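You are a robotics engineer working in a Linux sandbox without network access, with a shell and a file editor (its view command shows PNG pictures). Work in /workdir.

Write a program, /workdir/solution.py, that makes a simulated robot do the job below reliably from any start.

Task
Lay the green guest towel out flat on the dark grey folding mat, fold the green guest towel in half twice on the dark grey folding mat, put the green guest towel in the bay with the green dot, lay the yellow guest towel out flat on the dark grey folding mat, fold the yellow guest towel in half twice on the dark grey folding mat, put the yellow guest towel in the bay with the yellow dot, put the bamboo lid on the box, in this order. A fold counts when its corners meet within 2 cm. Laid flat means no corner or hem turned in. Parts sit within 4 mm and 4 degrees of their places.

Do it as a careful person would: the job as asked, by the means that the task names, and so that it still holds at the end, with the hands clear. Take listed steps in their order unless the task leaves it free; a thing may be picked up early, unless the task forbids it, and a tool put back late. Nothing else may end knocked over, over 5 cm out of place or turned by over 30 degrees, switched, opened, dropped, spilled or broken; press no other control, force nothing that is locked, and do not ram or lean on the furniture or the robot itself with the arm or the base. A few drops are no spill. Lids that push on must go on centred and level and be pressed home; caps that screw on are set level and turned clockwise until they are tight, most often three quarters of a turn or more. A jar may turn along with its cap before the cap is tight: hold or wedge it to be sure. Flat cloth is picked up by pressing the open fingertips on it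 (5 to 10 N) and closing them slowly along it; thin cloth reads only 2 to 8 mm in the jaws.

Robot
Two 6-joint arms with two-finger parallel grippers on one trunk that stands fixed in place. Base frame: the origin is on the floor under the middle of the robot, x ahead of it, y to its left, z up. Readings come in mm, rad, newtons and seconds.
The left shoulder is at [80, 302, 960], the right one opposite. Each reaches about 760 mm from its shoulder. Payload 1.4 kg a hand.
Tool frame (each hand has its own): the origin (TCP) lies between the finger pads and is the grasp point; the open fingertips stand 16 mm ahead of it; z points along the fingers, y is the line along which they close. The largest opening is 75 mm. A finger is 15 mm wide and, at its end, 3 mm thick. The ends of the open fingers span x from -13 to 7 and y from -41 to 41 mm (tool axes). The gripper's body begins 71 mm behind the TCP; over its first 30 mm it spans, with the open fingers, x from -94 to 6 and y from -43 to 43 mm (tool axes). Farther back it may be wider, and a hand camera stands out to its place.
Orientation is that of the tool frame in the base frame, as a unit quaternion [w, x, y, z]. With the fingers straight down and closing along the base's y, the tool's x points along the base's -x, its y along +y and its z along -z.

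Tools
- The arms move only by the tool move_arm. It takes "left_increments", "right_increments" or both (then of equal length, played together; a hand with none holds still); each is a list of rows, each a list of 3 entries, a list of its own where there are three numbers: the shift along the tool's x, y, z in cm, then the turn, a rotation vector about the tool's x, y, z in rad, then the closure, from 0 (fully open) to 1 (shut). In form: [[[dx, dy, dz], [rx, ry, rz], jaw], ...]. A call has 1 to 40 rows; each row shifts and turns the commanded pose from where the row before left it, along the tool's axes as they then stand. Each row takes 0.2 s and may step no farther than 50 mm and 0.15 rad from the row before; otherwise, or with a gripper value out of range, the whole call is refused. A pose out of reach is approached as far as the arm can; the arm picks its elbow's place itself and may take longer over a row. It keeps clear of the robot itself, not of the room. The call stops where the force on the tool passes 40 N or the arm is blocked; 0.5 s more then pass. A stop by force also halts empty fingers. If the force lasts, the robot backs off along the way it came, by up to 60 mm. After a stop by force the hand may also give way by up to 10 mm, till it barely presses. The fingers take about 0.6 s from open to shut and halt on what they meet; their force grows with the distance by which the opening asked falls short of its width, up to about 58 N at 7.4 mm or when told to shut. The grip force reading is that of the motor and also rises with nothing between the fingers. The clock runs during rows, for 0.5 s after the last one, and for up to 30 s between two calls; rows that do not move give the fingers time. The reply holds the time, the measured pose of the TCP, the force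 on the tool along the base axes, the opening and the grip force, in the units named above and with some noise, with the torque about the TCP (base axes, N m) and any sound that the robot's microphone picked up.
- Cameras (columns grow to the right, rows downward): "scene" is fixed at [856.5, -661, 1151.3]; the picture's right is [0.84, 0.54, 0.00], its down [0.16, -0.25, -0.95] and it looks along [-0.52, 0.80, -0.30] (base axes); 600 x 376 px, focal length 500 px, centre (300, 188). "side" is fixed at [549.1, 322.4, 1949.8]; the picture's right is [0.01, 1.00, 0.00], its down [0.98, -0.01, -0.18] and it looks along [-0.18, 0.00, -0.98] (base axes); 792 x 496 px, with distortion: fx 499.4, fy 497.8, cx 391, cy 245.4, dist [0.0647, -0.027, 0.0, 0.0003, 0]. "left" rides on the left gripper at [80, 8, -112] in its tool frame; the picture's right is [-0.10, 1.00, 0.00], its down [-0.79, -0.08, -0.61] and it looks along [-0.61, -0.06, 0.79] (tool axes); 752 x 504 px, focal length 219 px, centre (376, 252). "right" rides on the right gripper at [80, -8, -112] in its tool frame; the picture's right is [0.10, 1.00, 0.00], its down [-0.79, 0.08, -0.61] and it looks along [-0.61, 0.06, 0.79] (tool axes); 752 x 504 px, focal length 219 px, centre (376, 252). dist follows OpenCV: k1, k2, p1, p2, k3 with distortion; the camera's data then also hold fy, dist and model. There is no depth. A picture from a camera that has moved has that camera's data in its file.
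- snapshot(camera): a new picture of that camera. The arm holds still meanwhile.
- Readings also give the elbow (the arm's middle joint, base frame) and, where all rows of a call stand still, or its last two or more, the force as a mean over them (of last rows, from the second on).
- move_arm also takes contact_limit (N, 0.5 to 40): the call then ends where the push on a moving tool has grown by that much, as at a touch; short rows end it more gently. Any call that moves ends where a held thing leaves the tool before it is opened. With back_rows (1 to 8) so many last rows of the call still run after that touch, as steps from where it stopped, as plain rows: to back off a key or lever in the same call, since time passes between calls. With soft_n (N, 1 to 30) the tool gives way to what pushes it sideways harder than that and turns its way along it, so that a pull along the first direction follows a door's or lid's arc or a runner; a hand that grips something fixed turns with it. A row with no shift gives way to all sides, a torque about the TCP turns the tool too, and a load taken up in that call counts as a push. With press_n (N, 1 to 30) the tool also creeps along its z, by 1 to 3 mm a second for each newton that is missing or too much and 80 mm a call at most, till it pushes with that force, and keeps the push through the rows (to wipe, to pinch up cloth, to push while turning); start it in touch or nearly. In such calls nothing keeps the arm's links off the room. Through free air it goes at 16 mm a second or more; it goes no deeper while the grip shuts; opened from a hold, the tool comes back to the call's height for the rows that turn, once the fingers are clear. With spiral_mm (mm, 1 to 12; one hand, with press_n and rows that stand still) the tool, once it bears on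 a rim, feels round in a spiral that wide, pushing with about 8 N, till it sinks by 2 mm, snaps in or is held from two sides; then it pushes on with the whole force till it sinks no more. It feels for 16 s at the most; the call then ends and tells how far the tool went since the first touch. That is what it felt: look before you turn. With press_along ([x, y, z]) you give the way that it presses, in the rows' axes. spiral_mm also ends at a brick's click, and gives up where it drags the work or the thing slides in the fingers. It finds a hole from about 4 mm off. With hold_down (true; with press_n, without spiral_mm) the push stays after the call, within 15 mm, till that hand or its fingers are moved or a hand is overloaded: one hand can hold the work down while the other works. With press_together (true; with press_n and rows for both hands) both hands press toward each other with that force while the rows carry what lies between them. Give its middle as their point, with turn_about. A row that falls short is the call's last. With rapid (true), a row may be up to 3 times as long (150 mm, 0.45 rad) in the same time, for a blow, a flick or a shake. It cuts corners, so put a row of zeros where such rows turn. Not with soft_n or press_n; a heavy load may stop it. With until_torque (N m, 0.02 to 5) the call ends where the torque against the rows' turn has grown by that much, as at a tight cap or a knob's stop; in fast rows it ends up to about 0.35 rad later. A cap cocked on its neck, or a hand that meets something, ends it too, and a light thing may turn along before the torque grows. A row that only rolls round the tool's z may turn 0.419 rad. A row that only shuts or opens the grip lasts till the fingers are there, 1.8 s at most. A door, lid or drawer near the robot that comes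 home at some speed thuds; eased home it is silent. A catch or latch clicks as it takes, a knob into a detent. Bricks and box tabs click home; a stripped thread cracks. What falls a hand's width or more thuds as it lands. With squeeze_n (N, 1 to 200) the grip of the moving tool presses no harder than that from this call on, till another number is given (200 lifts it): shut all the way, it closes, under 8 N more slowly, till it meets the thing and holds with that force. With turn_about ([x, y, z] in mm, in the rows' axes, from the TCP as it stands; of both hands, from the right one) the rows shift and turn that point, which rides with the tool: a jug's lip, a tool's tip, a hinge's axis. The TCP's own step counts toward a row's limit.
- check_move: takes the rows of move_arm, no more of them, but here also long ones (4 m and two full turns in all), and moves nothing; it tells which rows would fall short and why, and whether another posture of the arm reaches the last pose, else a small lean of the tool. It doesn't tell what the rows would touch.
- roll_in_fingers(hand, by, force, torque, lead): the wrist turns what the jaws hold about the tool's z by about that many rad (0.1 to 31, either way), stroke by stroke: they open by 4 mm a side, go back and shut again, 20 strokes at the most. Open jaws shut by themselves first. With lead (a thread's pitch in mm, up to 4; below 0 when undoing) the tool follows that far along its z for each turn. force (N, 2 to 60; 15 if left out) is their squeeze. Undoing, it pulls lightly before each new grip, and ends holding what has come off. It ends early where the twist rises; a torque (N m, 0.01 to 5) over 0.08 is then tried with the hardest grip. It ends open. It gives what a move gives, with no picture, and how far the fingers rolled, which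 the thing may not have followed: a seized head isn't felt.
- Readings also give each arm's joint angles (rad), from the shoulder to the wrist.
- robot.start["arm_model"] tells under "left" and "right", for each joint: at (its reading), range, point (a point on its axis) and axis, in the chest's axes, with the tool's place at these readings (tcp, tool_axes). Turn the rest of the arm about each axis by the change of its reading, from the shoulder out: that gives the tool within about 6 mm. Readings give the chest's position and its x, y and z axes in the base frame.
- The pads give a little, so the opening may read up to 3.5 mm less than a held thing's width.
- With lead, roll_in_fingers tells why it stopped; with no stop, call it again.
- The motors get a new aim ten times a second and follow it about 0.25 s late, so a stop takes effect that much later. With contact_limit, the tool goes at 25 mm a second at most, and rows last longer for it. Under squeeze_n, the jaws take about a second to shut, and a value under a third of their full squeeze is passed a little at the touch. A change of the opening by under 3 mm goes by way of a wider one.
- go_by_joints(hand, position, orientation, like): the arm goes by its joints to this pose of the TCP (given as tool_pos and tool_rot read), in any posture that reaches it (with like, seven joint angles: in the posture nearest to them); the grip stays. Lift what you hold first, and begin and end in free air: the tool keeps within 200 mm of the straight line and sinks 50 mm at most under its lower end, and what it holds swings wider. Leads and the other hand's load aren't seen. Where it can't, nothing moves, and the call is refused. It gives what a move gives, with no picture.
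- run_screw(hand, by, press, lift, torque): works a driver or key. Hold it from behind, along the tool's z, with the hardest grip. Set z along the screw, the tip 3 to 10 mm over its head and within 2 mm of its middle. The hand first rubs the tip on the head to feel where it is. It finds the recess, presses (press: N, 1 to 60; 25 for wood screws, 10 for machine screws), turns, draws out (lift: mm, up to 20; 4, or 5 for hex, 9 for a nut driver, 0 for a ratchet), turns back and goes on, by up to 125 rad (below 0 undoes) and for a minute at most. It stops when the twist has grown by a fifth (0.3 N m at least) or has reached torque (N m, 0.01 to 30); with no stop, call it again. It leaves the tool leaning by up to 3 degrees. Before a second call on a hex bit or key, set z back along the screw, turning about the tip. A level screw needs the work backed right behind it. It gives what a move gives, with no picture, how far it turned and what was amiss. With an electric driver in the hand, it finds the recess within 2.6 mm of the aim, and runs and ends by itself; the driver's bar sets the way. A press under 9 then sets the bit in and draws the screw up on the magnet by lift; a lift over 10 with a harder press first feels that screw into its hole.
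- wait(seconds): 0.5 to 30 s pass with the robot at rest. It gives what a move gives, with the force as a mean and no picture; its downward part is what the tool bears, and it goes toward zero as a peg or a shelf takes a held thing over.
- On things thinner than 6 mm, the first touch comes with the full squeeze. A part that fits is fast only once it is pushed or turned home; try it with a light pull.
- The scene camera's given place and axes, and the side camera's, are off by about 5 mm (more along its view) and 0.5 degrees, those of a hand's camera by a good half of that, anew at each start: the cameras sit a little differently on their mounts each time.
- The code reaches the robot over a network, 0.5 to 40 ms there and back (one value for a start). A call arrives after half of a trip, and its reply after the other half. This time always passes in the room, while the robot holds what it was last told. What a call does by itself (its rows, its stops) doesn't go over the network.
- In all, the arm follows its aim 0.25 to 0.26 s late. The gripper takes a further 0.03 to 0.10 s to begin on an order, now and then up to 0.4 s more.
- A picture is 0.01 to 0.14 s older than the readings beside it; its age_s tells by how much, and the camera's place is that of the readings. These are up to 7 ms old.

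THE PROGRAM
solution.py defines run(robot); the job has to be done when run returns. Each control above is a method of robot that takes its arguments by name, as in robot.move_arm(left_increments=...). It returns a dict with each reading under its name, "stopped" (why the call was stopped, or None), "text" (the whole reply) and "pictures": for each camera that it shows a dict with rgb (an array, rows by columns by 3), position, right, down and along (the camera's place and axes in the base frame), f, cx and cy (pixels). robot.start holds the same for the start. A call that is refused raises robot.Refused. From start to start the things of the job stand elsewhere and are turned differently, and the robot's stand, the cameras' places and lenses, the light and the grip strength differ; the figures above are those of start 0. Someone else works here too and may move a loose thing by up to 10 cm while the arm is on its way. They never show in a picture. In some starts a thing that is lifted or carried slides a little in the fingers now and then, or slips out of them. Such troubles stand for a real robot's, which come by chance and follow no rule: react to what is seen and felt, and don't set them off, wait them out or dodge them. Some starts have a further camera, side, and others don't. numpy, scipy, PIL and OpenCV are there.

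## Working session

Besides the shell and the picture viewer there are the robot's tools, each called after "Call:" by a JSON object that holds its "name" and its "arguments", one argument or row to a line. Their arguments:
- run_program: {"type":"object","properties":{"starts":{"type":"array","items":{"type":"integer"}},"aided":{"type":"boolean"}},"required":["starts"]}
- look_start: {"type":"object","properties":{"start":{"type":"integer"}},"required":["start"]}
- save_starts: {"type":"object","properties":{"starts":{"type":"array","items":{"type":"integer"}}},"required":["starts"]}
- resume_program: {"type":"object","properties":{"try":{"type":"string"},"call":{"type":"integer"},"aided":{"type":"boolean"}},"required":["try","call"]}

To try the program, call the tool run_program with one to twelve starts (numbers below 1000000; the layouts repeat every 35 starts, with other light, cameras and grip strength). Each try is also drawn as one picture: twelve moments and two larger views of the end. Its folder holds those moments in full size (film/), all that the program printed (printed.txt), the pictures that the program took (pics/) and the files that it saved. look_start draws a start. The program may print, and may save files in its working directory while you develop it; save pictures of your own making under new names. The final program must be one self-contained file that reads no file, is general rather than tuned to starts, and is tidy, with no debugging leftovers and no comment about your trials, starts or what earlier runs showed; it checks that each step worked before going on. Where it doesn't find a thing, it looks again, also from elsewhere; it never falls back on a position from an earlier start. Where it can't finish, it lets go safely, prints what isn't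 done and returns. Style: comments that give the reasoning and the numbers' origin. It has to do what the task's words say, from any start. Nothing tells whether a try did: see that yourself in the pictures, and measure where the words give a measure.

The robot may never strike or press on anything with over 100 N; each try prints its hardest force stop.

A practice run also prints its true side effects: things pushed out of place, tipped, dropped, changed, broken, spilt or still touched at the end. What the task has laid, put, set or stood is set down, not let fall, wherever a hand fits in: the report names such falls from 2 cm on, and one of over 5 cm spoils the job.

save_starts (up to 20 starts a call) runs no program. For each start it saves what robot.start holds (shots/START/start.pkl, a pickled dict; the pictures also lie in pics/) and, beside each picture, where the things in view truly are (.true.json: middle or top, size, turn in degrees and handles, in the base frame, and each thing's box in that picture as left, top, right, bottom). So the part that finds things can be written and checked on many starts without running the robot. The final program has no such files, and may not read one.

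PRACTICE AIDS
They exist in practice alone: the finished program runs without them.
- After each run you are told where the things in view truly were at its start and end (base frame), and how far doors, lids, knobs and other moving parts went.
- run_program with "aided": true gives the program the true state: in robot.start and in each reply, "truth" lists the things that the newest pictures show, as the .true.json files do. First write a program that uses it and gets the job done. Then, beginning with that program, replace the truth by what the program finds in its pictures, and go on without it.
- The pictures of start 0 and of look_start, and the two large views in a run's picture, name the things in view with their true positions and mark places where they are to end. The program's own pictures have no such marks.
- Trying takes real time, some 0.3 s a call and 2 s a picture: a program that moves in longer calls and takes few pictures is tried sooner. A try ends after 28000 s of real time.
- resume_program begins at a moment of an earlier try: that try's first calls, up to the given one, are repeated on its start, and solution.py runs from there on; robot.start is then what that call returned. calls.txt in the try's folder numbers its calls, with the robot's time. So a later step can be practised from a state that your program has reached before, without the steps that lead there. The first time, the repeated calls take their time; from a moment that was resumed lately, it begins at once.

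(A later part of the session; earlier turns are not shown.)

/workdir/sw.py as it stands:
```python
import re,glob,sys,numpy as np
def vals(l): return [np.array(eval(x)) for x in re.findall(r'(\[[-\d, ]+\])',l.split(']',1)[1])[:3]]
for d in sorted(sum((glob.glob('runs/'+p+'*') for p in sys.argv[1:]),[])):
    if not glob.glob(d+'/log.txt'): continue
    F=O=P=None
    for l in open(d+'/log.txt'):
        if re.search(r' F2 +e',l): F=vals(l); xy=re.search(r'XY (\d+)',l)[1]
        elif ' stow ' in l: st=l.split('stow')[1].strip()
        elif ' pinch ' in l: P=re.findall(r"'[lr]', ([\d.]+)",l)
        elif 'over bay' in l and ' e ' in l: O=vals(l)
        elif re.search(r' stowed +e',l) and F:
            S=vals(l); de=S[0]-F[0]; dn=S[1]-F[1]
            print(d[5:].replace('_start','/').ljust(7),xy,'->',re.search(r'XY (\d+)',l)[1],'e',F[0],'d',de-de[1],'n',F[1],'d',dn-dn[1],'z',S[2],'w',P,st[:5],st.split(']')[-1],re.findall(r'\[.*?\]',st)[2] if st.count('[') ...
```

```bash
cd /workdir && cat src/f_look.py src/e_cloth.py
```

```text
# ---------------------------------------------------------------------------------------------
# Looking round
# ---------------------------------------------------------------------------------------------

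def aside(arm):
    """Where a hand waits: high on its own side, out of the other one's way."""
    p = vec(270, 360 * arm.side, 1000)
    return Way(p, arm.downward(p, 0, 0.2))


class Watcher(Body):
    """Knows where the mat, the box, the lid and the towels are."""

    def __init__(self, robot):
        super().__init__(robot)
        self.mat = self.work = self.box = self.lid = None
        self.places, self.outlines = {}, {}
        self.waiting = None         # the colour of a towel that lies on the mat until its turn comes
        self.obstacles = None

    @property
    def blocks(self):
        """What the hands must keep clear of."""
        return [block for block in (self.box, self.lid) if block] if self.obstacles is None else self.obstacles

    @contextlib.contextmanager
    def among(self, blocks):
        """Keep clear of these blocks only, for a while."""
        self.obstacles = blocks
        try:
            yield
        finally:
            self.obstacles = None

    def look(self, arm):
        return placed_view(arm, self.hand_view(arm), self.mat)

    def get_bearings(self):
        """Find the mat, calibrate both arms on it, and find the box, the lid and the towels."""
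        views = [self.hand_view(self.arms[HANDS.index(name)], picture) if name in HANDS else View(picture)
                 for name, picture in self.robot.start["pictures"].items()]
        for x, y, yaw in ((280, 200, -0.2), (280, 320, 0.5), (330, 130, -0.6)):
            self.move({arm: Way(p := vec(x, y * arm.side, 1020), arm.downward(p, yaw * arm.side, 0.3), OPEN)
                       for arm in self.arms}, rest=1)
            views += [self.hand_view(arm) for arm in self.arms]
            self.mat, support = find_mat(views)
            if support > 0.3:
                break
        else:
            raise Trouble("the mat was not found")
        self.work = self.choose_work()
        views = self.survey(self.work.p)
        # Unlike postures let the errors of the single joints be told apart.
        for x, y, z, yaw, lean in ((-70, 130, 150, -1.3, 0.1), (30, 120, 190, -0.7, 0.5), (40, 160, 150, 0.3, 0.45),
                                   (-110, 230, 260, 0.3, 0.15)):
            self.move({arm: Way(p := arm.nearer(self.work.point(x, y * arm.side, z), 0.6),
                                arm.downward(p, self.work.yaw + yaw * arm.side, lean)) for arm in self.arms}, rest=1)
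            views += [self.look(arm) for arm in self.arms]
        for side in (0, 1, -1):
            if side:
                views += self.survey(self.mat.point(0, 300 * side))
            with contextlib.suppress(Trouble):
                self.find_box_and_lid(views)
                break
        else:
            raise Trouble("the box and its lid were not found")
        for colour in COLOURS:
            self.places[colour] = self.mat.p
            with contextlib.suppress(Trouble):
                self.outline_in(views[:2], colour)

    def around_mat(self):
        return Block(self.mat.p, self.mat.yaw, self.mat.half + (110, 90), TABLE)

    def choose_work(self):
        """The square of the mat where each hand best reaches its side of a towel. The hands need 60 mm beside the box;
        while another towel waits, the square keeps to the box's half of the mat."""
        def cost(square):
            reach = max(dist(square.point(x, 100 * arm.side), arm.foot) for arm in self.arms for x in (-100, 100))
            near = square.corners()[:, 0].min()
            tight = sum(max(0, 60 - block.gap(square.corners())) for block in self.blocks)
            crowded = max(0, 85 - self.mat.local(square.p)[1] * self.boxward(self.mat)) if self.waiting else 0
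            return reach + 2 * max(0, 295 - near) + 2 * tight + 1.5 * crowded

        return min((Block(self.mat.point(x, y), self.mat.yaw + turn, (TOWEL / 2, TOWEL / 2), TABLE)
                    for x in range(-40, 41, 10) for y in range(-105, 106, 10) for turn in (0, -np.pi / 2, np.pi / 2)), key=cost)

    def boxward(self, block):
        """1 if the box stands to the left of that block, -1 if to its right."""
        return 1 if block.local(self.box.p)[1] > 0 else -1

    def whole_table(self):
        return Block(self.mat.p, self.mat.yaw, self.mat.half + (200, 400), TABLE)

    def find_box_and_lid(self, views):
        """Both are bamboo rectangles of one size; the box is the one with a green dot on its floor."""
        guess = find_case(views, self.whole_table(), BOX_SEEN, [self.mat])[0]
        if max(green_dots(views, guess)) < 0.3:
            guess = find_case(views, self.whole_table(), BOX_SEEN, [self.mat, guess])[0]
        box = refine_case(views, Block(guess.p, guess.yaw, CASE, BOX_TOP), TABLE, 20)[0]
        dots = green_dots(views, box)
        if max(dots) < 0.3:
            raise Trouble("the box with its dots was not found")
        self.box = Block(box.p, box.yaw + np.pi * (dots[1] > dots[0]), CASE, BOX_TOP)        # green lies toward -x
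        self.lid = self.lid_in(views, self.whole_table(), 0, [self.mat, self.box])

    def box_in(self, views):
        """The box near where it was last seen; its dots may be covered by now."""
        area = Block(self.box.p, self.box.yaw, (330, 250), TABLE)
        guess, score = find_case(views, area, BOX_SEEN)
        if score < 0.6:
            raise Trouble("the box was not found")
        yaw = self.box.yaw + wrap(guess.yaw - self.box.yaw, np.pi)
        box, doubt = refine_case(views, Block(guess.p, yaw, CASE, BOX_TOP), TABLE, 12)
        self.note("box", box, score, doubt)
        if doubt > 2.5:
            raise Trouble("the box's edges were not found")
        return box

    def lid_in(self, views, area, rise, without):
        """The lid within an area; rise is the height of what it lies on."""
        guess, score = find_case(views, area, TABLE + rise + PLUG + PLATE, without, flat=True)
        lid, doubt = refine_case(views, guess, TABLE + rise + PLUG, 8)
        self.note("lid", lid, score, doubt)
        if score < 0.55 or doubt > 2.5:
            raise Trouble("the lid was not found")
        return lid

    def survey(self, target, turn=0.0, close=False):
        """A picture by each hand, which shows 240 mm round the target (close: 150 mm) short of the fingers."""
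        height, back = (900, 10) if close else (1045, 92)
        ways = {}
        for arm in self.arms:
            yaw = self.work.yaw + turn - 0.2 * arm.side
            p = at(target, height) - back * heading(yaw) + 115 * arm.side * heading(self.work.yaw + np.pi / 2)
            p = arm.nearer(vec(max(p[0], 270), p[1], p[2]), 0.45)
            # The camera stands 110 mm behind and 85 mm over the TCP; the target is to show well short of the fingers.
            sight = np.arctan2((target - p) @ heading(yaw) + 110, p[2] + 85 - TABLE)
            ways[arm] = Way(p, arm.downward(p, yaw, np.clip(sight - 0.15, 0.2, 0.55)), OPEN, 0)
        self.reach(ways)
        return [self.look(arm) for arm in self.arms]

    def peer(self, target, offset, height):
        """A picture of the target by whichever hand best holds its camera this high over a place offset from it."""
        eye = at(target + offset, TABLE + height)
        options = []
        for arm, turn, lean in itertools.product(self.arms, np.arange(-2.0, 2.1, 0.25), (-0.25, 0, 0.25)):
            with contextlib.suppress(Trouble):
                R = facing(arm.outward(eye) + turn, lean)
                for _ in range(2):
                    R = arm.leaned(eye - R @ Arm.CAMERA, R, room=0.2)
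                p = eye - R @ Arm.CAMERA
                behind, beside, depth = (target - eye) @ R
                # The picture begins 0.19 rad short of the tool's z, and the fingers hide it from 0.55 rad on.
                seen = np.arctan2(-behind, depth)
                if -0.04 < seen < 0.42 and abs(beside) < 0.8 * depth and can_stand(arm, p, R, self.blocks, OPEN):
                    options.append((abs(seen - 0.25) + 0.1 * abs(turn) + dist(p, arm.foot) / 2000, arm, Way(p, R, OPEN, 0)))
        for _, arm, way in sorted(options, key=lambda option: option[0])[:12:2]:
            if route := self.route({arm: way}):
                self.move(route, rest=1)
                return self.look(arm)
        raise Trouble("no camera can be held over the folded towel")

    def route(self, ways, then=()):
        """Waypoints through free air to these poses, after which the poses in then can follow; None if there are none.

        A hand that has no part in it is put aside. The arms go at once if they pass each other, else one makes way.
        """
        ways = {arm: ways.get(arm) or aside(arm) for arm in self.arms}
        high = {arm: Way(at(arm.goal[0], max(arm.goal[0][2], 880))) for arm in self.arms}
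        routes = [{arm: [ways[arm]] for arm in self.arms}, {arm: [high[arm], ways[arm]] for arm in self.arms}]
        routes += [{arm: [high[arm], Way(), ways[arm], Way()], other: [high[other], aside(other), Way(), ways[other]]}
                   for arm, other in (self.arms, self.arms[::-1])]
        for route in routes:
            if self.allows({arm: route[arm] + [poses.get(arm, Way()) for poses in then] for arm in self.arms}):
                return route
        return None

    def reach(self, ways):
        route = self.route(ways)
        if route is None:
            raise Trouble("no free way for the arms")
        self.move(route, rest=1)

    def towel(self, colour, close=False):
        """The towel's outline. If part of it is hidden, it is looked at from elsewhere as well."""
        views, shape = [], None
        clinging = dict.fromkeys(self.arms, 0)
        for turn, fallback in ((0, self.places[colour]), (0.35, self.mat.point(0, 130)), (-0.35, self.mat.point(0, -130))):
            views += self.survey(shape.middle if shape else fallback, turn, close and not turn)
            pair = [view.without(self.blocks) for view in views[-2:]]
            for arm, view, second in zip(self.arms, pair, pair[::-1]):
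                clinging[arm] += at_fingertip(arm, view, second, colour)
                if clinging[arm] == 2:
                    raise Snag(arm)
            if self.waiting not in (None, colour):
                with contextlib.suppress(Trouble):
                    self.outline_in(views, self.waiting)
            try:
                shape = self.outline_in(views, colour)
            except Trouble:
                continue
            if turn or (shape.whole and not any(clinging.values())):
                return shape
        raise Lost(f"the {colour} towel was not found")

    def outline_in(self, views, colour):
        shape = towel_shape(views, colour, self.around_mat(), self.blocks)
        self.places[colour], self.outlines[colour] = shape.middle, shape.outline
        return shape

    def apart_from_other(self, colour, spot):
        """How far a spot is from the outline of the other towel; negative on that towel."""
        return min((-cv2.pointPolygonTest(np.float32(outline[:, :2]), tuple(spot[:2]), True)
                    for name, outline in self.outlines.items() if name != colour), default=np.inf)


# ---------------------------------------------------------------------------------------------
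# The towel's outline
# ---------------------------------------------------------------------------------------------

SPACING = 2.0       # mm between the points of an outline


def line_through(points):
    """A point and the direction of the best line, pointing from the first point to the last, and the scatter."""
    middle = points.mean(0)
    _, spread, axes = np.linalg.svd(points - middle, full_matrices=False)
    return middle, axes[0] * np.sign(axes[0] @ (points[-1] - points[0])), spread[1] / np.sqrt(len(points))


def crossing(first, second):
    (p, d), (q, e) = first[:2], second[:2]
    return p + d * np.cross(q - p, e)[2] / np.cross(d, e)[2]


class Corner:
    """A point of the outline that juts out: one of the towel's own corners, or just the end of a fold."""

    def __init__(self, shape, index, reach):
        self.index = index
        sides = [line_through(shape.at(index + way * np.arange(3, max(7, min(20, room - 2)))))
                 for way, room in zip((-1, 1), reach)]
        self.angle = float(np.arccos(np.clip(sides[0][1] @ sides[1][1], -1, 1)))
        self.inward = unit(sides[0][1] + sides[1][1])
        self.tip = crossing(*sides) if 0.3 < self.angle < 2.8 else shape.at(index)
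        self.blunt = float(np.linalg.norm(shape.at(index + np.arange(-5, 6)) - self.tip, axis=1).min())
        if self.blunt > 8:
            self.tip = shape.at(index)
        self.wavy = max(side[2] for side in sides)
        fan = np.array([self.tip + rot(UP * turn * self.angle) @ self.inward * radius
                        for radius in (14, 20, 26, 32, 38, 44) for turn in (-0.25, -0.12, 0, 0.12, 0.25)])
        self.shading = float(np.std(shape.grid.read(shape.light, fan)))
        self.hidden = bool(shape.grid.read(shape.near_unseen, self.tip[None])[0] > 0.5)
        self.odds = (np.exp(-((self.angle - 1.53) / 0.45) ** 2 - (self.blunt / 6) ** 2 - (self.wavy / 1.5) ** 2
                            - (self.shading / 0.15) ** 2) * (0.2 if self.hidden else 1))


class Shape:
    """A towel as seen from above: its outline, anticlockwise, and the corners of that."""

    def __init__(self, grid, cover, light):
        self.grid, self.light = grid, light
        self.near_unseen = np.float32(ndimage.binary_dilation(np.isnan(cover), iterations=int(10 / grid.cell)))
        cover = cv2.GaussianBlur(np.nan_to_num(cover), (0, 0), 1.2 / grid.cell)
        labels, count = ndimage.label(ndimage.binary_opening(cover > 0.5, iterations=2))
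        sizes = np.bincount(labels.ravel())[1:] * grid.cell ** 2
        if not count or sizes.max() < 5000:
            raise Trouble("the towel is not in sight")
        self.mask = ndimage.binary_fill_holes(ndimage.binary_dilation(labels == sizes.argmax() + 1, iterations=3)
                                              & (cover > 0.5))
        self.area = self.mask.sum() * grid.cell ** 2
        self.middle = at(grid.place(ndimage.center_of_mass(self.mask)), TABLE)
        contours = cv2.findContours(np.uint8(self.mask), cv2.RETR_EXTERNAL, cv2.CHAIN_APPROX_NONE)[0]
        points = grid.place(max(contours, key=len)[:, 0, ::-1])
        points[:, 2] = TABLE
        points = ndimage.gaussian_filter1d(points, 1.5 / grid.cell, axis=0, mode="wrap")
        if np.cross(points - self.middle, np.roll(points, -1, 0) - self.middle)[:, 2].sum() < 0:
            points = points[::-1]
        way = np.r_[0, np.cumsum(np.linalg.norm(np.roll(points, -1, 0) - points, axis=1))]
        self.outline = np.array([np.interp(np.arange(0, way[-1], SPACING), way[:-1], column, period=way[-1])
                                 for column in points.T]).T
        self.whole = grid.read(self.near_unseen, self.outline).mean() < 0.02
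        self.turn = self.turning(8)
        peaks = np.flatnonzero((np.abs(self.turn) > 0.55)
                               & (np.abs(self.turn) == ndimage.maximum_filter1d(np.abs(self.turn), 13, mode="wrap")))
        gaps = (np.roll(peaks, -1) - peaks - 1) % len(self.outline) + 1
        self.corners = [Corner(self, peak, (gaps[k - 1], gaps[k])) for k, peak in enumerate(peaks) if self.turn[peak] > 0]

    def at(self, index):
        return self.outline[index % len(self.outline)]

    def turning(self, reach):
        before = self.outline - np.roll(self.outline, reach, 0)
        after = np.roll(self.outline, -reach, 0) - self.outline
        return np.arctan2(np.cross(before, after)[:, 2], (before * after).sum(1))

    def square(self):
        """The four corners, anticlockwise, if the towel lies open with none turned in; else None."""
        corners = sorted(sorted(self.corners, key=lambda corner: -corner.odds)[:4], key=lambda corner: corner.index)
        if len(corners) < 4 or any(abs(c.angle - np.pi / 2) > 0.5 or c.blunt > 7 for c in corners):
            return None
        tips = np.array([corner.tip for corner in corners])
        sides = np.linalg.norm(tips - np.roll(tips, 1, 0), axis=1)
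        spanned = np.cross(tips[2] - tips[0], tips[3] - tips[1])[2] / 2
        return tips if sides.min() > 0.75 * TOWEL and sides.max() < 1.08 * TOWEL and abs(self.area / spanned - 1) < 0.08 else None

    def side(self, yaw):
        """The points, in order, of the side that faces about yaw."""
        out = heading(yaw)
        normals = np.cross(np.roll(self.outline, -4, 0) - np.roll(self.outline, 4, 0), UP)
        points = self.outline[(normals @ out > 0.85 * np.linalg.norm(normals, axis=1))
                              & (self.outline @ out > (self.outline @ out).max() - 40)]
        if len(points) < 20:
            raise Trouble("the towel has no four straight sides")
        return points[np.argsort(points @ np.cross(UP, out))][4:-4]

    def rectangle(self, yaw):
        """The outline as a block whose x points to the side that faces about yaw, and its share of the block's area."""
        for _ in range(2):
            yaw = bearing(line_through(self.side(yaw))[1]) - np.pi / 2
        front, left, back, right = (np.median(self.side(out) @ heading(out)) for out in yaw + np.arange(4) * np.pi / 2)
        block = Block(rot(UP * yaw) @ vec(front - back, left - right, 0) / 2, yaw, ((front + back) / 2, (left + right) / 2), TABLE)
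        return block, self.area / (4 * block.half.prod())

    def hem(self, corner, way):
        """How many points the outline runs on from a corner (way: +1 or -1) without a kink or a bend."""
        indices = corner.index + way * np.arange(12, 1.15 * TOWEL / SPACING, dtype=int)
        steps = self.at(indices + 7) - self.at(indices - 7)
        bends = wrap(np.arctan2(steps[:, 1], steps[:, 0]) - bearing(steps[:20].sum(0)))
        straight = (np.abs(self.turn[indices % len(self.turn)]) < 0.5) & (np.abs(bends) < 0.45)
        return 12 + int(np.cumprod(straight).sum())

    def folded(self):
        """Whether it is a neat rectangle of half a towel's area or less."""
        sides = cv2.minAreaRect(np.float32(self.outline[:, :2]))[1]
        return 0.88 * sides[0] * sides[1] < self.area < 0.6 * TOWEL ** 2


def cloth(colours, colour):
    """1 for the towel of that colour (for yellow, bamboo too), 0 for the mat and the table."""
    return green(colours) if colour == "green" else ramp(colours[..., 1] - colours[..., 2], 0.1, 0.6)


def at_fingertip(arm, view, second, colour):
    """Whether the towel's colour shows below either fingertip, while a second view shows none on the table behind."""
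    p, R = arm.pose
    tips = vec((0, arm.width / 2, TIP), (0, -arm.width / 2, TIP)) @ R.T + p
    near = tips[:, None] - vec(*itertools.product((-12, 0, 12), (-12, 0, 12), (15, 25, 35, 45, 60, 80)))
    behind = view.p + (near - view.p) * (view.p[2] - TABLE) / np.maximum(view.p[2] - near[..., 2:], 1)
    own, other = (cloth(v.sample(v.pixels(points)), colour) for v, points in ((view, near), (second, behind)))
    return bool(((own > 0.5) & (other < 0.3)).mean(1).max() > 0.3)


def towel_shape(views, colour, area, blocks, height=5.0):
    """The outline of the towel of that colour within an area of the table. What lies higher seems to shift from
    view to view, so only what all views take for towel counts."""
    grid = Map(Block(area.p, area.yaw, area.half, TABLE + height), 1.25)
    covers, lights = [], []
    for view in views:
        colours = grid.colours(view.without(blocks))
        light, greener, bluer = tints(colours)
        grey = (np.abs(greener - 0.03) < 0.1) & (np.abs(bluer - 0.05) < 0.15) & (light < np.nanmedian(light) + 0.1)
        if grey.sum() > 2000:
            colours = colours - np.median(colours[grey], 0)       # the mat sets the white balance
        covers.append(cloth(colours, colour))
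        lights.append(colours.mean(2))
    seen = np.maximum(np.isfinite(lights).sum(0), 1)
    return Shape(grid, np.fmin.reduce(covers), np.nansum(lights, 0) / seen)


class Closeup:
    """The open corner of a folded towel in one picture, from about above it. The origin is where the top layer's
    corner is expected; the coordinates (mm) run toward the hems and toward the open end."""

    STEPS = np.arange(-100, 45, 0.5)

    def __init__(self, view, colour, origin, hems, end, boxed):
        self.view, self.origin, self.axes = view, origin, np.array([hems, end])
        colours = view.sample(view.pixels(origin + self.STEPS[:, None, None] * hems + self.STEPS[:, None] * end))
        self.seen = np.isfinite(colours[..., 0])
        middle = np.ix_(*[np.abs(self.STEPS + 42) < 15] * 2)
        beyond = self.seen & (np.abs(np.maximum.outer(self.STEPS, self.STEPS) - 19) < 5)
        if not (self.seen[middle].any() and beyond.any()):
            raise Trouble("the towel's corner is hidden")
        colours = np.nan_to_num(colours - np.nanmedian(colours[middle], (0, 1)))
        self.light = cv2.GaussianBlur(colours.mean(2), (0, 0), 1.2)
        _, greener, bluer = tints(cv2.GaussianBlur(colours, (0, 0), 1.8))
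        # Bamboo is redder than the yellow towel, whose shaded layers are redder too but also less blue.
        tint = np.minimum(greener, greener - bluer) if colour == "green" else greener - 0.25 * bluer if boxed else -bluer
        cover = tint > (0.5 if boxed else 0.65) * np.median(tint[beyond])
        labels = ndimage.label(ndimage.binary_opening(cover & self.seen, iterations=3))[0]
        self.mask = ndimage.binary_fill_holes(labels == np.bincount(labels[middle].ravel(), minlength=2)[1:].argmax() + 1)
        if self.mask[middle].sum() < 0.5 * self.seen[middle].sum() or self.mask[beyond].mean() > 0.5:
            raise Trouble("the folded towel is not where it was laid")

    def read(self, image, points):
        return ndimage.map_coordinates(np.float32(image), np.moveaxis((points - self.STEPS[0]) * 2, -1, 0), order=1, mode="nearest")

    def top_edge(self, axis, other):
        """Where on that axis the innermost line lies across which it gets darker outward. The top layer's edge makes
        a step of 0.2 or more within 2 mm; wrinkles and grain stay under 0.085. The lines tried are 26 mm long and end
        4 mm short of a place on the other axis."""
        offsets, slopes, along = np.arange(-55, 35, 0.5), np.linspace(-0.5, 0.5, 21), np.linspace(-13, 13, 24)
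        across = offsets[:, None, None] + slopes[:, None] * along
        points = np.stack(np.broadcast_arrays(across, along + other - 17)[::1 - 2 * axis], -1)
        light = self.read(np.where(self.mask, self.light, self.light - 0.3), points)
        strength = np.percentile(ndimage.maximum_filter1d(light[:-4] - light[4:], 3, axis=0), 30, axis=2)
        best = strength.max(1)
        clear = np.flatnonzero((best > 0.085) & (best == ndimage.maximum_filter1d(best, 5)))
        if not len(clear):
            raise Trouble("the towel's top layer cannot be made out")
        return offsets[clear[0]] + 17 * slopes[strength[clear[0]].argmax()]

    def tips(self):
        """The points at which the outline juts out toward the hems and the end."""
        contour = max(cv2.findContours(np.uint8(self.mask), cv2.RETR_EXTERNAL, cv2.CHAIN_APPROX_NONE)[0], key=len)
        points = ndimage.gaussian_filter1d(contour[:, 0, ::-1] / 2 + self.STEPS[0], 1.5, axis=0, mode="wrap")
        sides = [np.roll(points, way, 0) - points for way in (-10, 10)]
        jut = -sum(side / np.maximum(np.linalg.norm(side, axis=1, keepdims=True), 0.1) for side in sides)
        sharp = np.linalg.norm(jut, axis=1)         # 1.4 at a right angle
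        outward = ((self.read(ndimage.minimum_filter(self.seen, 15), points) > 0.9) & (self.read(self.mask, points - 2 * jut) > 0.5)
                   & (jut.sum(1) > 1.1 * sharp) & (sharp > 0.4) & (points > -70).all(1))
        if not outward.any():
            raise Trouble("the towel's corner cannot be made out")
        outmost = points[outward][points[outward].sum(1).argmax()]
        near = outward & (np.linalg.norm(points - outmost, axis=1) < 30) & (sharp > 0.65)
        return [outmost, *points[near & (sharp == ndimage.maximum_filter1d(sharp, 11, mode="wrap"))]]

    def corners(self, drop):
        """The top layer's corner, and those that show of the layers that lie by about drop below it."""
        top = vec(0, -25)
        for axis in (0, 1, 0, 1):
            top[axis] = self.top_edge(axis, top[1 - axis])
        lower, eye = np.array(self.tips()), self.view.p - self.origin
        lower = lower + (lower - self.axes @ eye) * drop / eye[2]
        return self.origin + np.vstack([top, lower]) @ self.axes


def farthest(points):
    return max(dist(a, b) for a in points for b in points)
```

```bash
cd /workdir && grep -h "CHECK stack" runs/06[234]*/log.txt | awk '{print $6,$8,$10}' | sort -n | tr '\n' ';'; echo; echo; grep -h "CHECK bay" runs/06[1234]*/log.txt | awk '{print $6,$8,$10}' | sort -n | tr '\n' ';'; echo; python sw.py 061 062 063 | tail -40
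```

```text
13 12 16;14 14 15;14 14 17;15 15 14;15 15 15;16 16 19;17 17 16;17 17 18;17 17 19;17 17 20;18 18 14;18 18 18;19 17 22;19 19 17;19 19 19;20 20 16;20 20 17;20 20 21;21 17 13;21 19 20;21 21 21;21 21 23;22 22 20;22 22 23;22 22 24;24 24 14;24 24 32;25 24 15;26 26 23;27 19 22;27 27 20;28 28 21;30 18 42;30 30 18;30 30 22;35 35 30;40 18 51;41 1 34;41 23 64;46 32 48;49 18 50;

19 19 14;19 19 20;20 20 14;20 20 16;24 24 22;29 29 28;33 33 31;70 70 140;
061/10  50 -> 64 e [  8  -8  -4 -39] d [  6   0  -6 -10] n [-1  1  5 16] d [ -6   0   1 -11] z [10 16 20 27] w ['8.5'] left   [0.9, 0.3, 0.0]
061/10  17 -> 29 e [ -4   4  -3 -12] d [-2  0 -3 -1] n [ 3 -3  5  5] d [ 6  0 10 14] z [14 18 33 34] w ['8.5'] left   [1.0, 0.1, 0.0]
061/10  15 -> 15 e [ 0  0 13 -2] d [-10   0 -11 -11] n [-1  1  3  0] d [0 0 1 4] z [ 9  9 28 33] w ['8.8'] left   [1.0, 0.1, 0.0]
061/13  21 -> 21 e [  0   0  -4 -19] d [-2  0 -2 -1] n [-1  1 10  6] d [4 0 3 2] z [ 9 15 23 27] w ['10.1'] left   [1.0, -0.1, 0.0]
061/13  16 -> 20 e [-2  2  5 -3] d [-8  0  1 -1] n [ 8 -8  3 -3] d [0 0 0 5] z [ 9  9 14 29] w ['7.9'] left   [1.0, 0.1, 0.0]
061/13  16 -> 18 e [  0   0   5 -11] d [ 4  0 -3 -1] n [ 5 -5  2 -2] d [ 2  0  6 11] z [ 9 21 29 34] w ['9.5'] left   [1.0, 0.1, 0.0]
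061/21  11 -> 18 e [ 4 -4  3 -6] d [-2  0 -3 -1] n [-4  4  5 -1] d [ -6   0 -10 -13] z [12  9 25 33] w ['8.4'] left   [1.0, 0.0, 0.0]
061/23  17 -> 23 e [ -2   2   0 -13] d [-2  0 -7 -6] n [-3  3 10  9] d [2 0 2 4] z [ 9 13 20 28] w ['10.7'] left   [1.0, -0.1, 0.0]
061/23  13 -> 13 e [-1  1  3 -9] d [-6  0 -1 -2] n [-1  1  7  4] d [12  0 -5  0] z [ 9 12 29 31] w ['8.6'] left   [1.0, -0.0, 0.0]
061/23  29 -> 179 e [-1  1 13 -1] d [-162    0    3    2] n [-4  4 22 16] d [28  0 -3  0] z [11  9 14 22] w ['7.8'] left   [1.0, 0.2, 0.0]
061/25  27 -> 21 e [ -5   5 -13 -21] d [10  0  8 12] n [ 10 -10   5  -3] d [ 0  0 -1 -1] z [16 25 26 36] w ['8.3'] left   [1.0, -0.0, 0.0]
061/26  27 -> 38 e [  0   0 -14 -27] d [-4  0 -8 -8] n [-2  2  6  3] d [ 2  0  8 13] z [13 27 30 31] w ['8.6'] left   [1.0, 0.1, 0.0]
061/8   23 -> 28 e [  1  -1  -1 -20] d [ -2   0 -10  -7] n [-6  6 -2 -8] d [ 2  0 -3  1] z [ 9 13 20 29] w ['10.8'] left   [1.0, -0.3, 0.0]
061/8   20 -> 18 e [-3  3  7 -8] d [ 2  0 -2  1] n [ 5 -5  4 11] d [ 4  0 -5 -2] z [ 9 10 21 33] w ['8.7'] left   [1.0, 0.1, 0.0]
062/81  21 -> 20 e [-1  1  7 -7] d [-2  0 -8 -6] n [ 0  0 19  8] d [ 4  0  1 -2] z [ 9 13 28 32] w ['7.6'] left   19.4 [1.0, 0.1, 0.0]
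062/81  17 -> 14 e [-6  6  4 -3] d [ 4  0  1 -4] n [ 6 -6  6 -1] d [-12   0  -2   0] z [ 9 23 25 49] w ['8.6'] left   19.92 [1.0, 0.1, 0.0]
063/20  19 -> 31 e [ -2   2  -2 -16] d [20  0  3  3] n [ 5 -5  1  4] d [ 0  0 -8 -4] z [ 9 18 24 28] w ['10.6'] left   21.51 [1.0, 0.0, 0.0]
063/3   14 -> 12 e [-2  2  8 -5] d [-2  0 -4 -3] n [ 5 -5  0 -4] d [-4  0 -2 -2] z [ 9 18 26 29] w ['8.6'] left   21.62 [1.0, -0.0, 0.0]
063/71  15 -> 14 e [ -1   1   4 -11] d [ 6  0 -1  2] n [ 0  0  0 -3] d [ 0  0  3 -1] z [13 18 24 37] w ['8.8'] left   19.04 [1.0, 0.0, 0.0]
063/75  16 -> 16 e [-6  6  5 -3] d [ 0  0 -7 -7] n [ 6 -6  5 -3] d [-2  0  0 -1] z [ 9  9 19 30] w ['9.3'] left   21.09 [1.0, -0.0, 0.0]
063/75  18 -> 28 e [ -1   1   0 -17] d [16  0  3  5] n [ 1 -1  2 -1] d [-2  0 -7 -6] z [ 9 18 28 33] w ['10.5'] left   20.89 [1.0, -0.0, 0.0]
063/80  15 -> 22 e [ -1   1  -3 -14] d [-4  0 -3 -7] n [ 2 -2  1  0] d [-4  0 -2  0] z [ 9 19 23 29] w ['7.8'] left   20.06 [1.0, 0.0, 0.0]
```

```bash
cd /workdir && rm -rf src_064 && cp -r src src_064 && cat src/c_clear.py && sed -n 60,255p src/a_base.py
```

```text
# ---------------------------------------------------------------------------------------------
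# Clearance
# ---------------------------------------------------------------------------------------------

BEAM_FRONT, BEAM_END, BEAM_TOP = 178.0, 430.0, 866.0       # the robot's own beam with its margin, as check_move reports it


class Block:
    """An upright block on the table: middle, turn, half sizes, and the height of its top."""

    def __init__(self, middle, yaw, half, top):
        self.p, self.yaw, self.R, self.half, self.top = at(middle, TABLE), yaw, rot(UP * yaw), vec(*half), top

    def local(self, points):
        return (points - self.p) @ self.R

    def point(self, x, y, z=0.0):
        return self.p + self.R @ vec(x, y, z)

    def covers(self, points, margin=0.0):
        return (np.abs(self.local(points)[..., :2]) <= self.half + margin).all(-1)

    def corners(self):
        return np.array([self.point(*(self.half * (x, y)), z) for x in (-1, 1) for y in (-1, 1) for z in (0, self.top - TABLE)])

    def gap(self, points):
        """Distance from the nearest of the points; negative inside."""
        over = np.c_[np.abs(self.local(points)[:, :2]) - self.half, points[:, 2] - self.top]
        return float((np.linalg.norm(np.maximum(over, 0), axis=1) + np.minimum(over.max(1), 0)).min())


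def hand_points(p, R, width):
    """Points on the outside of the fingers, the gripper's body and the camera."""
    t = np.linspace(0, 1, 7)[:, None]
    wedge = np.vstack([(1 - t) * (x0, 3, 16) + t * (x1, 24, -60) for x0, x1 in ((7, 7), (-3, -44), (-13, -94))])
    wedge[:, 1] += width / 2
    camera = Arm.CAMERA + vec((20, 0, 0), (0, 25, 0), (0, -25, 0), (-35, 0, 0))
    return np.vstack([wedge, wedge * (1, -1, 1), camera]) @ R.T + p


def camera_height(p, R):
    """Over the table; the camera's housing reaches some 20 mm round its middle."""
    return (p + R @ Arm.CAMERA)[2] - 20 - TABLE


def arm_balls(arm, p, R):
    """The hand, wrist and forearm as a row of balls: their middles and radii."""
    elbow, hinge, wrist = arm.chain(p, R)[0][2:5]
    hand = vec((-3, 0, 0), (-20, 0, -35), (-15, 20, -75), (-15, -20, -75), (-68, 20, -75), (-68, -20, -75),
               (-44, 0, -125), (30, 0, -112), Arm.CAMERA) @ R.T + p
    forearm = [hinge + (elbow - hinge) * t for t in (0, 0.3, 0.6)]
    return np.vstack([hand, wrist, forearm]), vec(25, 38, 44, 44, 44, 44, 38, 15, 29, 48, 50, 42, 42)


def arms_gap(first, second):
    """Free distance between two sets of balls."""
    return float((np.linalg.norm(first[0][:, None] - second[0], axis=2) - first[1][:, None] - second[1]).min())


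def clears_beam(p, R, width):
    points = hand_points(p, R, width)
    return not ((points[:, 0] < BEAM_FRONT) & (np.abs(points[:, 1]) < BEAM_END) & (points[:, 2] < BEAM_TOP)).any()


def touching(spot, R, height=0.0):
    """The TCP's place when the fingertips are this high over a spot of the table."""
    return at(spot, TABLE + height) - R[:, 2] * TIP


def can_stand(arm, p, R, blocks, width, push=0.0):
    """Whether the hand reaches this pose and the one 25 mm over it, clear of the beam and the blocks."""
    error = arm.tool_error(p, R)
    return (all(arm.chain(*nudged(p + UP * rise, R, -error))[2] > 0.1 for rise in (0, 25))
            and all(block.gap(hand_points(p, R, width)) > 4 for block in blocks)
            and clears_beam(*arm.command_for(p, R, push), width))


def level_lean(arm, spot, yaw, blocks, width, lean=0.0, height=0.0):
    """The lean, as near to the given one as can be, with which both fingertips stand on a spot; else None.

    The hand leans about its closing line only, which keeps the tips level. Past 0.75 rad the camera would
    come down on the table.
    """
    leans = sorted(np.arange(-0.45, 0.76, 0.075), key=lambda angle: abs(angle - lean))
    for angle in leans:
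        R = facing(yaw, angle)
        p = touching(spot, R, height)
        if arm.chain(p, R)[2] > 0 and can_stand(arm, p, R, blocks, width, PINCH_PUSH):
            return angle
    return None


# ---------------------------------------------------------------------------------------------
# Moving
# ---------------------------------------------------------------------------------------------

class Way:
    """A waypoint. What is left out stays as it was; width is the opening in mm, push in N."""

    def __init__(self, p=None, R=None, width=None, push=None):
        self.p, self.R, self.width, self.push = p, R, width, push

    def after(self, last):
        return Way(*(old if new is None else new for new, old in zip(vars(self).values(), vars(last).values())))

    def toward(self, end, t):
        return Way(self.p + (end.p - self.p) * t, self.R @ rot(rotvec(self.R.T @ end.R) * t),
                   self.width + (end.width - self.width) * t, self.push + (end.push - self.push) * t)


def commands_along(arm, path):
    """The commands that take an arm along a path of true poses, the first of which is its present one."""
    return [Way(*arm.command, path[0].width, 0)] + [Way(*arm.command_for(way.p, way.R, way.push), way.width, 0)
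                                                    for way in path[1:]]


def row(here, there):
    """The row of move_arm that leads from one command to the next."""
    return [(here.R.T @ (there.p - here.p) / 10).tolist(), rotvec(here.R.T @ there.R).tolist(),
            float(np.clip(1 - there.width / OPEN, 0, 1))]


class Body:
    """Moves both arms along waypoints given as true poses, and takes their pictures."""

    blocks = ()

    def __init__(self, robot):
        self.robot = robot
        self.reply = robot.start
        self.left, self.right = self.arms = [Arm(name, robot.start) for name in HANDS]

    def other(self, arm):
        return self.right if arm is self.left else self.left

    def plan(self, ways, step=45.0, rows=1):
        """One pose per row for each arm; each leg takes at least so many rows (0.2 s each) of at most step mm."""
        ways = {arm: way if isinstance(way, list) else [way] for arm, way in ways.items()}
        paths = {arm: [Way(*arm.goal, OPEN * (1 - arm.jaw), arm.push)] for arm in ways}
        for leg in range(max(map(len, ways.values()))):
            ends = {arm: (way[leg] if leg < len(way) else Way()).after(paths[arm][-1]) for arm, way in ways.items()}
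            count = int(np.ceil(max(max(rows, np.linalg.norm(end.p - paths[arm][-1].p) / step,
                                        np.linalg.norm(rotvec(paths[arm][-1].R.T @ end.R)) / max(0.135, step / 333))
                                    for arm, end in ends.items())))
            for arm, end in ends.items():
                paths[arm] += [paths[arm][-1].toward(end, (k + 1) / count) for k in range(count)]
        for arm, path in paths.items():
            for way in path[1:]:
                way.R = arm.leaned(way.p, way.R, room=0.05)
            gaps = [min([camera_height(way.p, way.R)] + [block.gap(hand_points(way.p, way.R, way.width))
                                                         for block in self.blocks]) for way in path]
            if min(gaps[1:]) < min(0, gaps[0] - 1):
                raise Trouble(f"the {arm.name} hand would hit something")
        gaps = [arms_gap(*(arm_balls(arm, paths[arm][k].p, paths[arm][k].R) if arm in paths else arm_balls(arm, *arm.goal)
                           for arm in self.arms)) for k in range(len(next(iter(paths.values()))))]
        if min(gaps[1:]) < min(-4, gaps[0] - 3):
            raise Trouble("the arms would meet")
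        return paths

    def allows(self, ways):
        """Whether these waypoints keep clear of the things on the table and, as the robot says, of the robot."""
        try:
            self.plan(ways)
            rows = {}
            for arm, path in self.plan(ways, step=150).items():
                path = commands_along(arm, path)
                rows[arm.name + "_increments"] = [row(a, b) for a, b in zip(path, path[1:])]
            return "would fall short" not in self.robot.check_move(**rows)["text"]
        except (Trouble, self.robot.Refused):
            return False

    def move(self, ways, step=45.0, rows=1, rest=0, **options):
        """ways: {arm: Way or list of Ways}, played together; rest rows follow for the arms to come to a stand."""
        paths = self.plan(ways, step, rows)
        for arm, path in paths.items():
            if np.linalg.norm(path[-1].p - path[0].p) > 100:
                arm.trim = np.zeros(6)
        self.play({arm: commands_along(arm, path) for arm, path in paths.items()}, rest, options)
        for arm, path in paths.items():
            arm.goal, arm.push = (path[-1].p, path[-1].R), path[-1].push

    def settle(self, arms, tolerance=1.5):
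        """Friction leaves a hand up to a centimetre off its goal: add what is missing to the command."""
        for _ in range(5):
            misses = {arm: np.r_[arm.goal[0] - arm.pose[0], rotvec(arm.goal[1] @ arm.pose[1].T)] for arm in arms}
            misses = {arm: miss for arm, miss in misses.items()
                      if np.linalg.norm(miss[:3]) > tolerance or np.linalg.norm(miss[3:]) > 0.015 * tolerance}
            if not misses:
                return
            for arm, miss in misses.items():
                arm.trim = np.clip(arm.trim + miss, *np.outer((-1, 1), (30, 30, 30, 0.1, 0.1, 0.1)))
            self.move({arm: Way() for arm in misses})

    def play(self, commands, rest, options):
        """Send commanded poses as rows, split where they exceed a row's 50 mm or 0.15 rad."""
        rows = {arm: [] for arm in commands}
        for k in range(1, len(next(iter(commands.values())))):
            legs = {arm: path[k - 1:k + 1] for arm, path in commands.items()}
            parts = int(np.ceil(max(max(np.linalg.norm(b.p - a.p) / 49.5, np.linalg.norm(rotvec(a.R.T @ b.R)) / 0.148, 1)
                                    for a, b in legs.values())))
            for arm, (a, b) in legs.items():
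                rows[arm] += [row(a.toward(b, part / parts), a.toward(b, (part + 1) / parts)) for part in range(parts)]
        for arm in rows:
            rows[arm] += [[[0, 0, 0], [0, 0, 0], rows[arm][-1][2]]] * rest
        for first in range(0, len(next(iter(rows.values()))), 40):
            self.call("move_arm", **{arm.name + "_increments": r[first:first + 40] for arm, r in rows.items()}, **options)
            for arm in rows:
                arm.jaw = rows[arm][first:first + 40][-1][2]
            why = self.reply["stopped"] or ("as far as the arm can" in self.reply["text"] and "out of reach")
            if why:
                self.call("move_arm", **{arm.name + "_increments": [[[0, 0, 0], [0, 0, 0], arm.jaw]] * 2 for arm in rows})
                for arm in rows:
                    arm.resync()
                raise Trouble(f"a move ended early: {why}")
        for arm, path in commands.items():
            arm.command = path[-1].p, path[-1].R

    def call(self, control, **arguments):
        try:
            self.reply = getattr(self.robot, control)(**arguments)
        except self.robot.Refused as refusal:
            raise Trouble(f"refused: {refusal}") from None
        for arm in self.arms:
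            arm.read(self.reply)

    def hand_view(self, arm, picture=None):
        """A picture of the arm's camera, with its own hand and the other arm blanked."""
        view = View(picture or self.robot.snapshot(camera=arm.name)["pictures"][arm.name])
        other = self.other(arm)
        corners = np.vstack([np.eye(3), -np.eye(3)]) * 1.4
        view.hide(hand_hulls(*arm.reading, arm.width) + hand_hulls(*other.reading, other.width)
                  + [middle + radius * corners for middle, radius in zip(*arm_balls(other, *other.reading))])
        return view


def at(point, z):
    """The point over (or under) this one at height z."""
    return vec(point[0], point[1], z)


def unit(v):
    return v / max(np.linalg.norm(v), 1e-9)


def dist(a, b):
    """Distance in the plane of the table."""
    return float(np.hypot(a[0] - b[0], a[1] - b[1]))


def bearing(v):
    return float(np.arctan2(v[1], v[0]))


def heading(angle):
    return vec(np.cos(angle), np.sin(angle), 0)


def wrap(angle, period=2 * np.pi):
    return (angle + period / 2) % period - period / 2


def rot(rotvec):
    return cv2.Rodrigues(np.asarray(rotvec, float))[0]


def rotvec(matrix):
    return Rotation.from_matrix(matrix).as_rotvec()


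def facing(yaw, lean=0.0):
    """Fingers down and the camera looking along yaw; with lean the fingers point that way as well."""
    return rot(UP * yaw) @ rot([0, -lean, 0]) @ FINGERS_DOWN


def tipped(R, toward, angle):
    """R with the fingers swung from straight down toward a level direction."""
    return rot(np.cross(toward, UP) * angle) @ R


def nudged(p, R, change):
    """The pose after a small shift (change[:3]) and turn (change[3:]), both in base axes."""
    return p + change[:3], rot(change[3:]) @ R


# ---------------------------------------------------------------------------------------------
# Arms
# ---------------------------------------------------------------------------------------------

class Arm:
    """One arm: its reach, what it was last told, and how far its readings are from the truth.

    Link lengths and joint ranges are those of robot.start["arm_model"].
    """

    UPPER, FORE, FORE_RISE, WRIST = 264.0, 252.2, 0.240, 74.0
    WRIST_TO_TCP = vec(44.0, 0, 166.3)
    CAMERA = vec(80.0, 0, -112.0)
    STIFFNESS = vec(80, 80, 80, 10, 10, 10) * 1000.0      # N mm per rad, from pressing on the table
    # Spread of the unknown errors: joint zeros, sag under the arm's weight, the arm's foot (which also
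    # takes up the error of the first estimate of the mat), and the camera's mount.
    SPREAD = np.r_[[0.02, 0.03, 0.03, 0.04, 0.04, 0.04], [0.002, 0.002, 0.01, 0.01],
                   [12, 12, 4, 0.008, 0.008, 0.025], [2.5, 2.5, 2.5, 0.004, 0.004, 0.004]]

    def __init__(self, name, reply):
        self.name = name
        self.side = 1 if name == "left" else -1
        self.foot = vec(60, 300 * self.side, 919)
        self.information = np.diag(self.SPREAD ** -2)
        self.errors = np.zeros(len(self.SPREAD))
        self.read(reply)
        self.jaw = 1 - self.width / OPEN
        self.resync()

    def read(self, reply):
        w, x, y, z = reply[self.name + "_tool_rot"]
        self.reading = vec(*reply[self.name + "_tool_pos"]), Rotation.from_quat([x, y, z, w]).as_matrix()
        self.width, self.squeeze = reply[self.name + "_grip_width"], reply[self.name + "_grip_force"]
        self.force = vec(*reply.get(self.name + "_mean force", reply[self.name + "_wrist_force"]))

    def resync(self):
        """Take the measured pose as the commanded one, as the robot does after a stop."""
        self.command = self.reading
        self.goal = self.pose
        self.push = 0.0
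        self.trim = np.zeros(6)         # added to the commands to make up for the joints' friction

    def chain(self, p, R):
        """Joint points, joint axes, and the room (rad) left to the nearest joint limit; negative if out of reach."""
        wrist = p - R @ self.WRIST_TO_TCP
        out = unit(at(wrist - self.foot, 0))
        across = vec(-out[1], out[0], 0)
        z = R[:, 2]
        pitch = np.arctan2(-z[2], z @ out)
        ahead = out * np.cos(pitch) - UP * np.sin(pitch)
        over = out * np.sin(pitch) + UP * np.cos(pitch)
        shoulder = at(self.foot, 960) + 20 * out
        hinge = wrist - self.WRIST * ahead
        span = hinge - shoulder
        length = np.linalg.norm(span)
        cos_bend = (length ** 2 - self.UPPER ** 2 - self.FORE ** 2) / (2 * self.UPPER * self.FORE)
        bend = np.arccos(np.clip(cos_bend, -1, 1))
        lean = np.arctan2(span @ out, span[2]) - np.arctan2(self.FORE * np.sin(bend),
                                                            self.UPPER + self.FORE * np.cos(bend))
        elbow = shoulder + self.UPPER * (out * np.sin(lean) + UP * np.cos(lean))
        flex = pitch - (lean + bend + self.FORE_RISE - np.pi / 2)
        roll = np.arctan2(R[:, 1] @ over, -R[:, 0] @ over)
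        # The elbow is kept 0.3 rad short of straight, where the arm could no longer follow.
        room = min(bend - 0.3 - 4 * max(cos_bend - 1, 0), 2.8 - bend, 1.536 - abs(flex), 2.059 - abs(roll),
                   2.059 - lean, 1.536 - abs(np.arcsin(np.clip(z @ across, -1, 1))))
        points = np.array([self.foot, shoulder, elbow, hinge, wrist, wrist])
        return points, np.array([UP, across, across, across, over, z]), room

    def jacobian(self, p, R):
        points, axes, _ = self.chain(p, R)
        return np.vstack([np.cross(axes, p - points).T, axes.T]), points, axes

    def error_terms(self, p, R):
        """How each unknown error moves the tool (all but the last six) and its camera (all of them)."""
        J, points, axes = self.jacobian(p, R)
        # Rough link masses (kg): they only give the sag its shape, its size is fitted.
        centres = np.array([points[1:3].mean(0), points[2:4].mean(0), points[3], (points[5] + p) / 2])
        weights = -9.81e-3 * np.outer([1.3, 1.0, 0.85, 0.7], UP)
        load = [np.cross(centres[j - 1:] - points[j], weights[j - 1:]).sum(0) @ axes[j] for j in range(1, 5)]
        foot = np.eye(6)
        foot[:3, 3:] = np.cross(np.eye(3), p - self.foot).T
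        mount = np.kron(np.eye(2), R)
        mount[:3, 3:] = np.cross(R @ self.CAMERA, R.T).T
        return np.hstack([J, J[:, 1:5] * load, foot, mount])

    def tool_error(self, p, R):
        return self.error_terms(p, R)[:, :-6] @ self.errors[:-6]

    @property
    def pose(self):
        """Where the tool truly is."""
        return nudged(*self.reading, self.tool_error(*self.reading))

    @property
    def tip(self):
        """The point between the fingertips."""
        p, R = self.pose
        return p + TIP * R[:, 2]

    def give(self):
        """By how many mm the hand gives way for each newton that pushes it up."""
        return float((self.jacobian(*self.reading)[0][2] ** 2 / self.STIFFNESS).sum())

    def as_read(self, p, R):
        """What the readings say when the tool truly is at this pose."""
        rough = nudged(p, R, -self.tool_error(p, R))
        return nudged(p, R, -self.tool_error(*rough))

    def learn(self, terms, change, information):
        """Kalman update with one measured error of the camera's pose."""
        weight = np.linalg.inv(np.linalg.inv(information) + np.diag(vec(0.6, 0.6, 0.6, 0.002, 0.002, 0.002) ** 2))
        self.information = self.information + terms.T @ weight @ terms
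        self.errors = self.errors + np.linalg.solve(self.information,
                                                    terms.T @ weight @ (change - terms @ self.errors))

    def outward(self, p):
        return bearing(p[:2] - self.foot[:2])

    def leaned(self, p, R, room=0.1):
        """R, leaned outward (or a little inward) no more than it takes to reach p."""
        error = self.tool_error(p, R)
        for angle in sorted(np.arange(-16, 57) * 0.025, key=abs):
            leaning = tipped(R, heading(self.outward(p)), angle)
            if self.chain(*nudged(p, leaning, -error))[2] >= room:
                return leaning
        raise Trouble(f"the {self.name} hand cannot reach {np.round(p)}")

    def nearer(self, p, lean):
        """p, drawn toward the shoulder until the hand reaches it with no more than this lean."""
        R = facing(self.outward(p), lean)
        while self.chain(p, R)[2] < 0.15 and dist(p, self.foot) > 300:
            p = p - 10 * heading(self.outward(p))
        return p

    def downward(self, p, yaw=None, lean=0.0):
        """facing(yaw, lean), by default away from the shoulder, and leaned further if p is out of reach."""
        return self.leaned(p, facing(self.outward(p) if yaw is None else yaw, lean))

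    def command_for(self, p, R, push):
        """The command that brings the tool to this pose and has it bear down there with push (N)."""
        p, R = nudged(*self.as_read(p, R), self.trim)
        if push:
            J = self.jacobian(p, R)[0]
            p, R = nudged(p, R, J @ (-push * J[2] / self.STIFFNESS))
        return p, R
```

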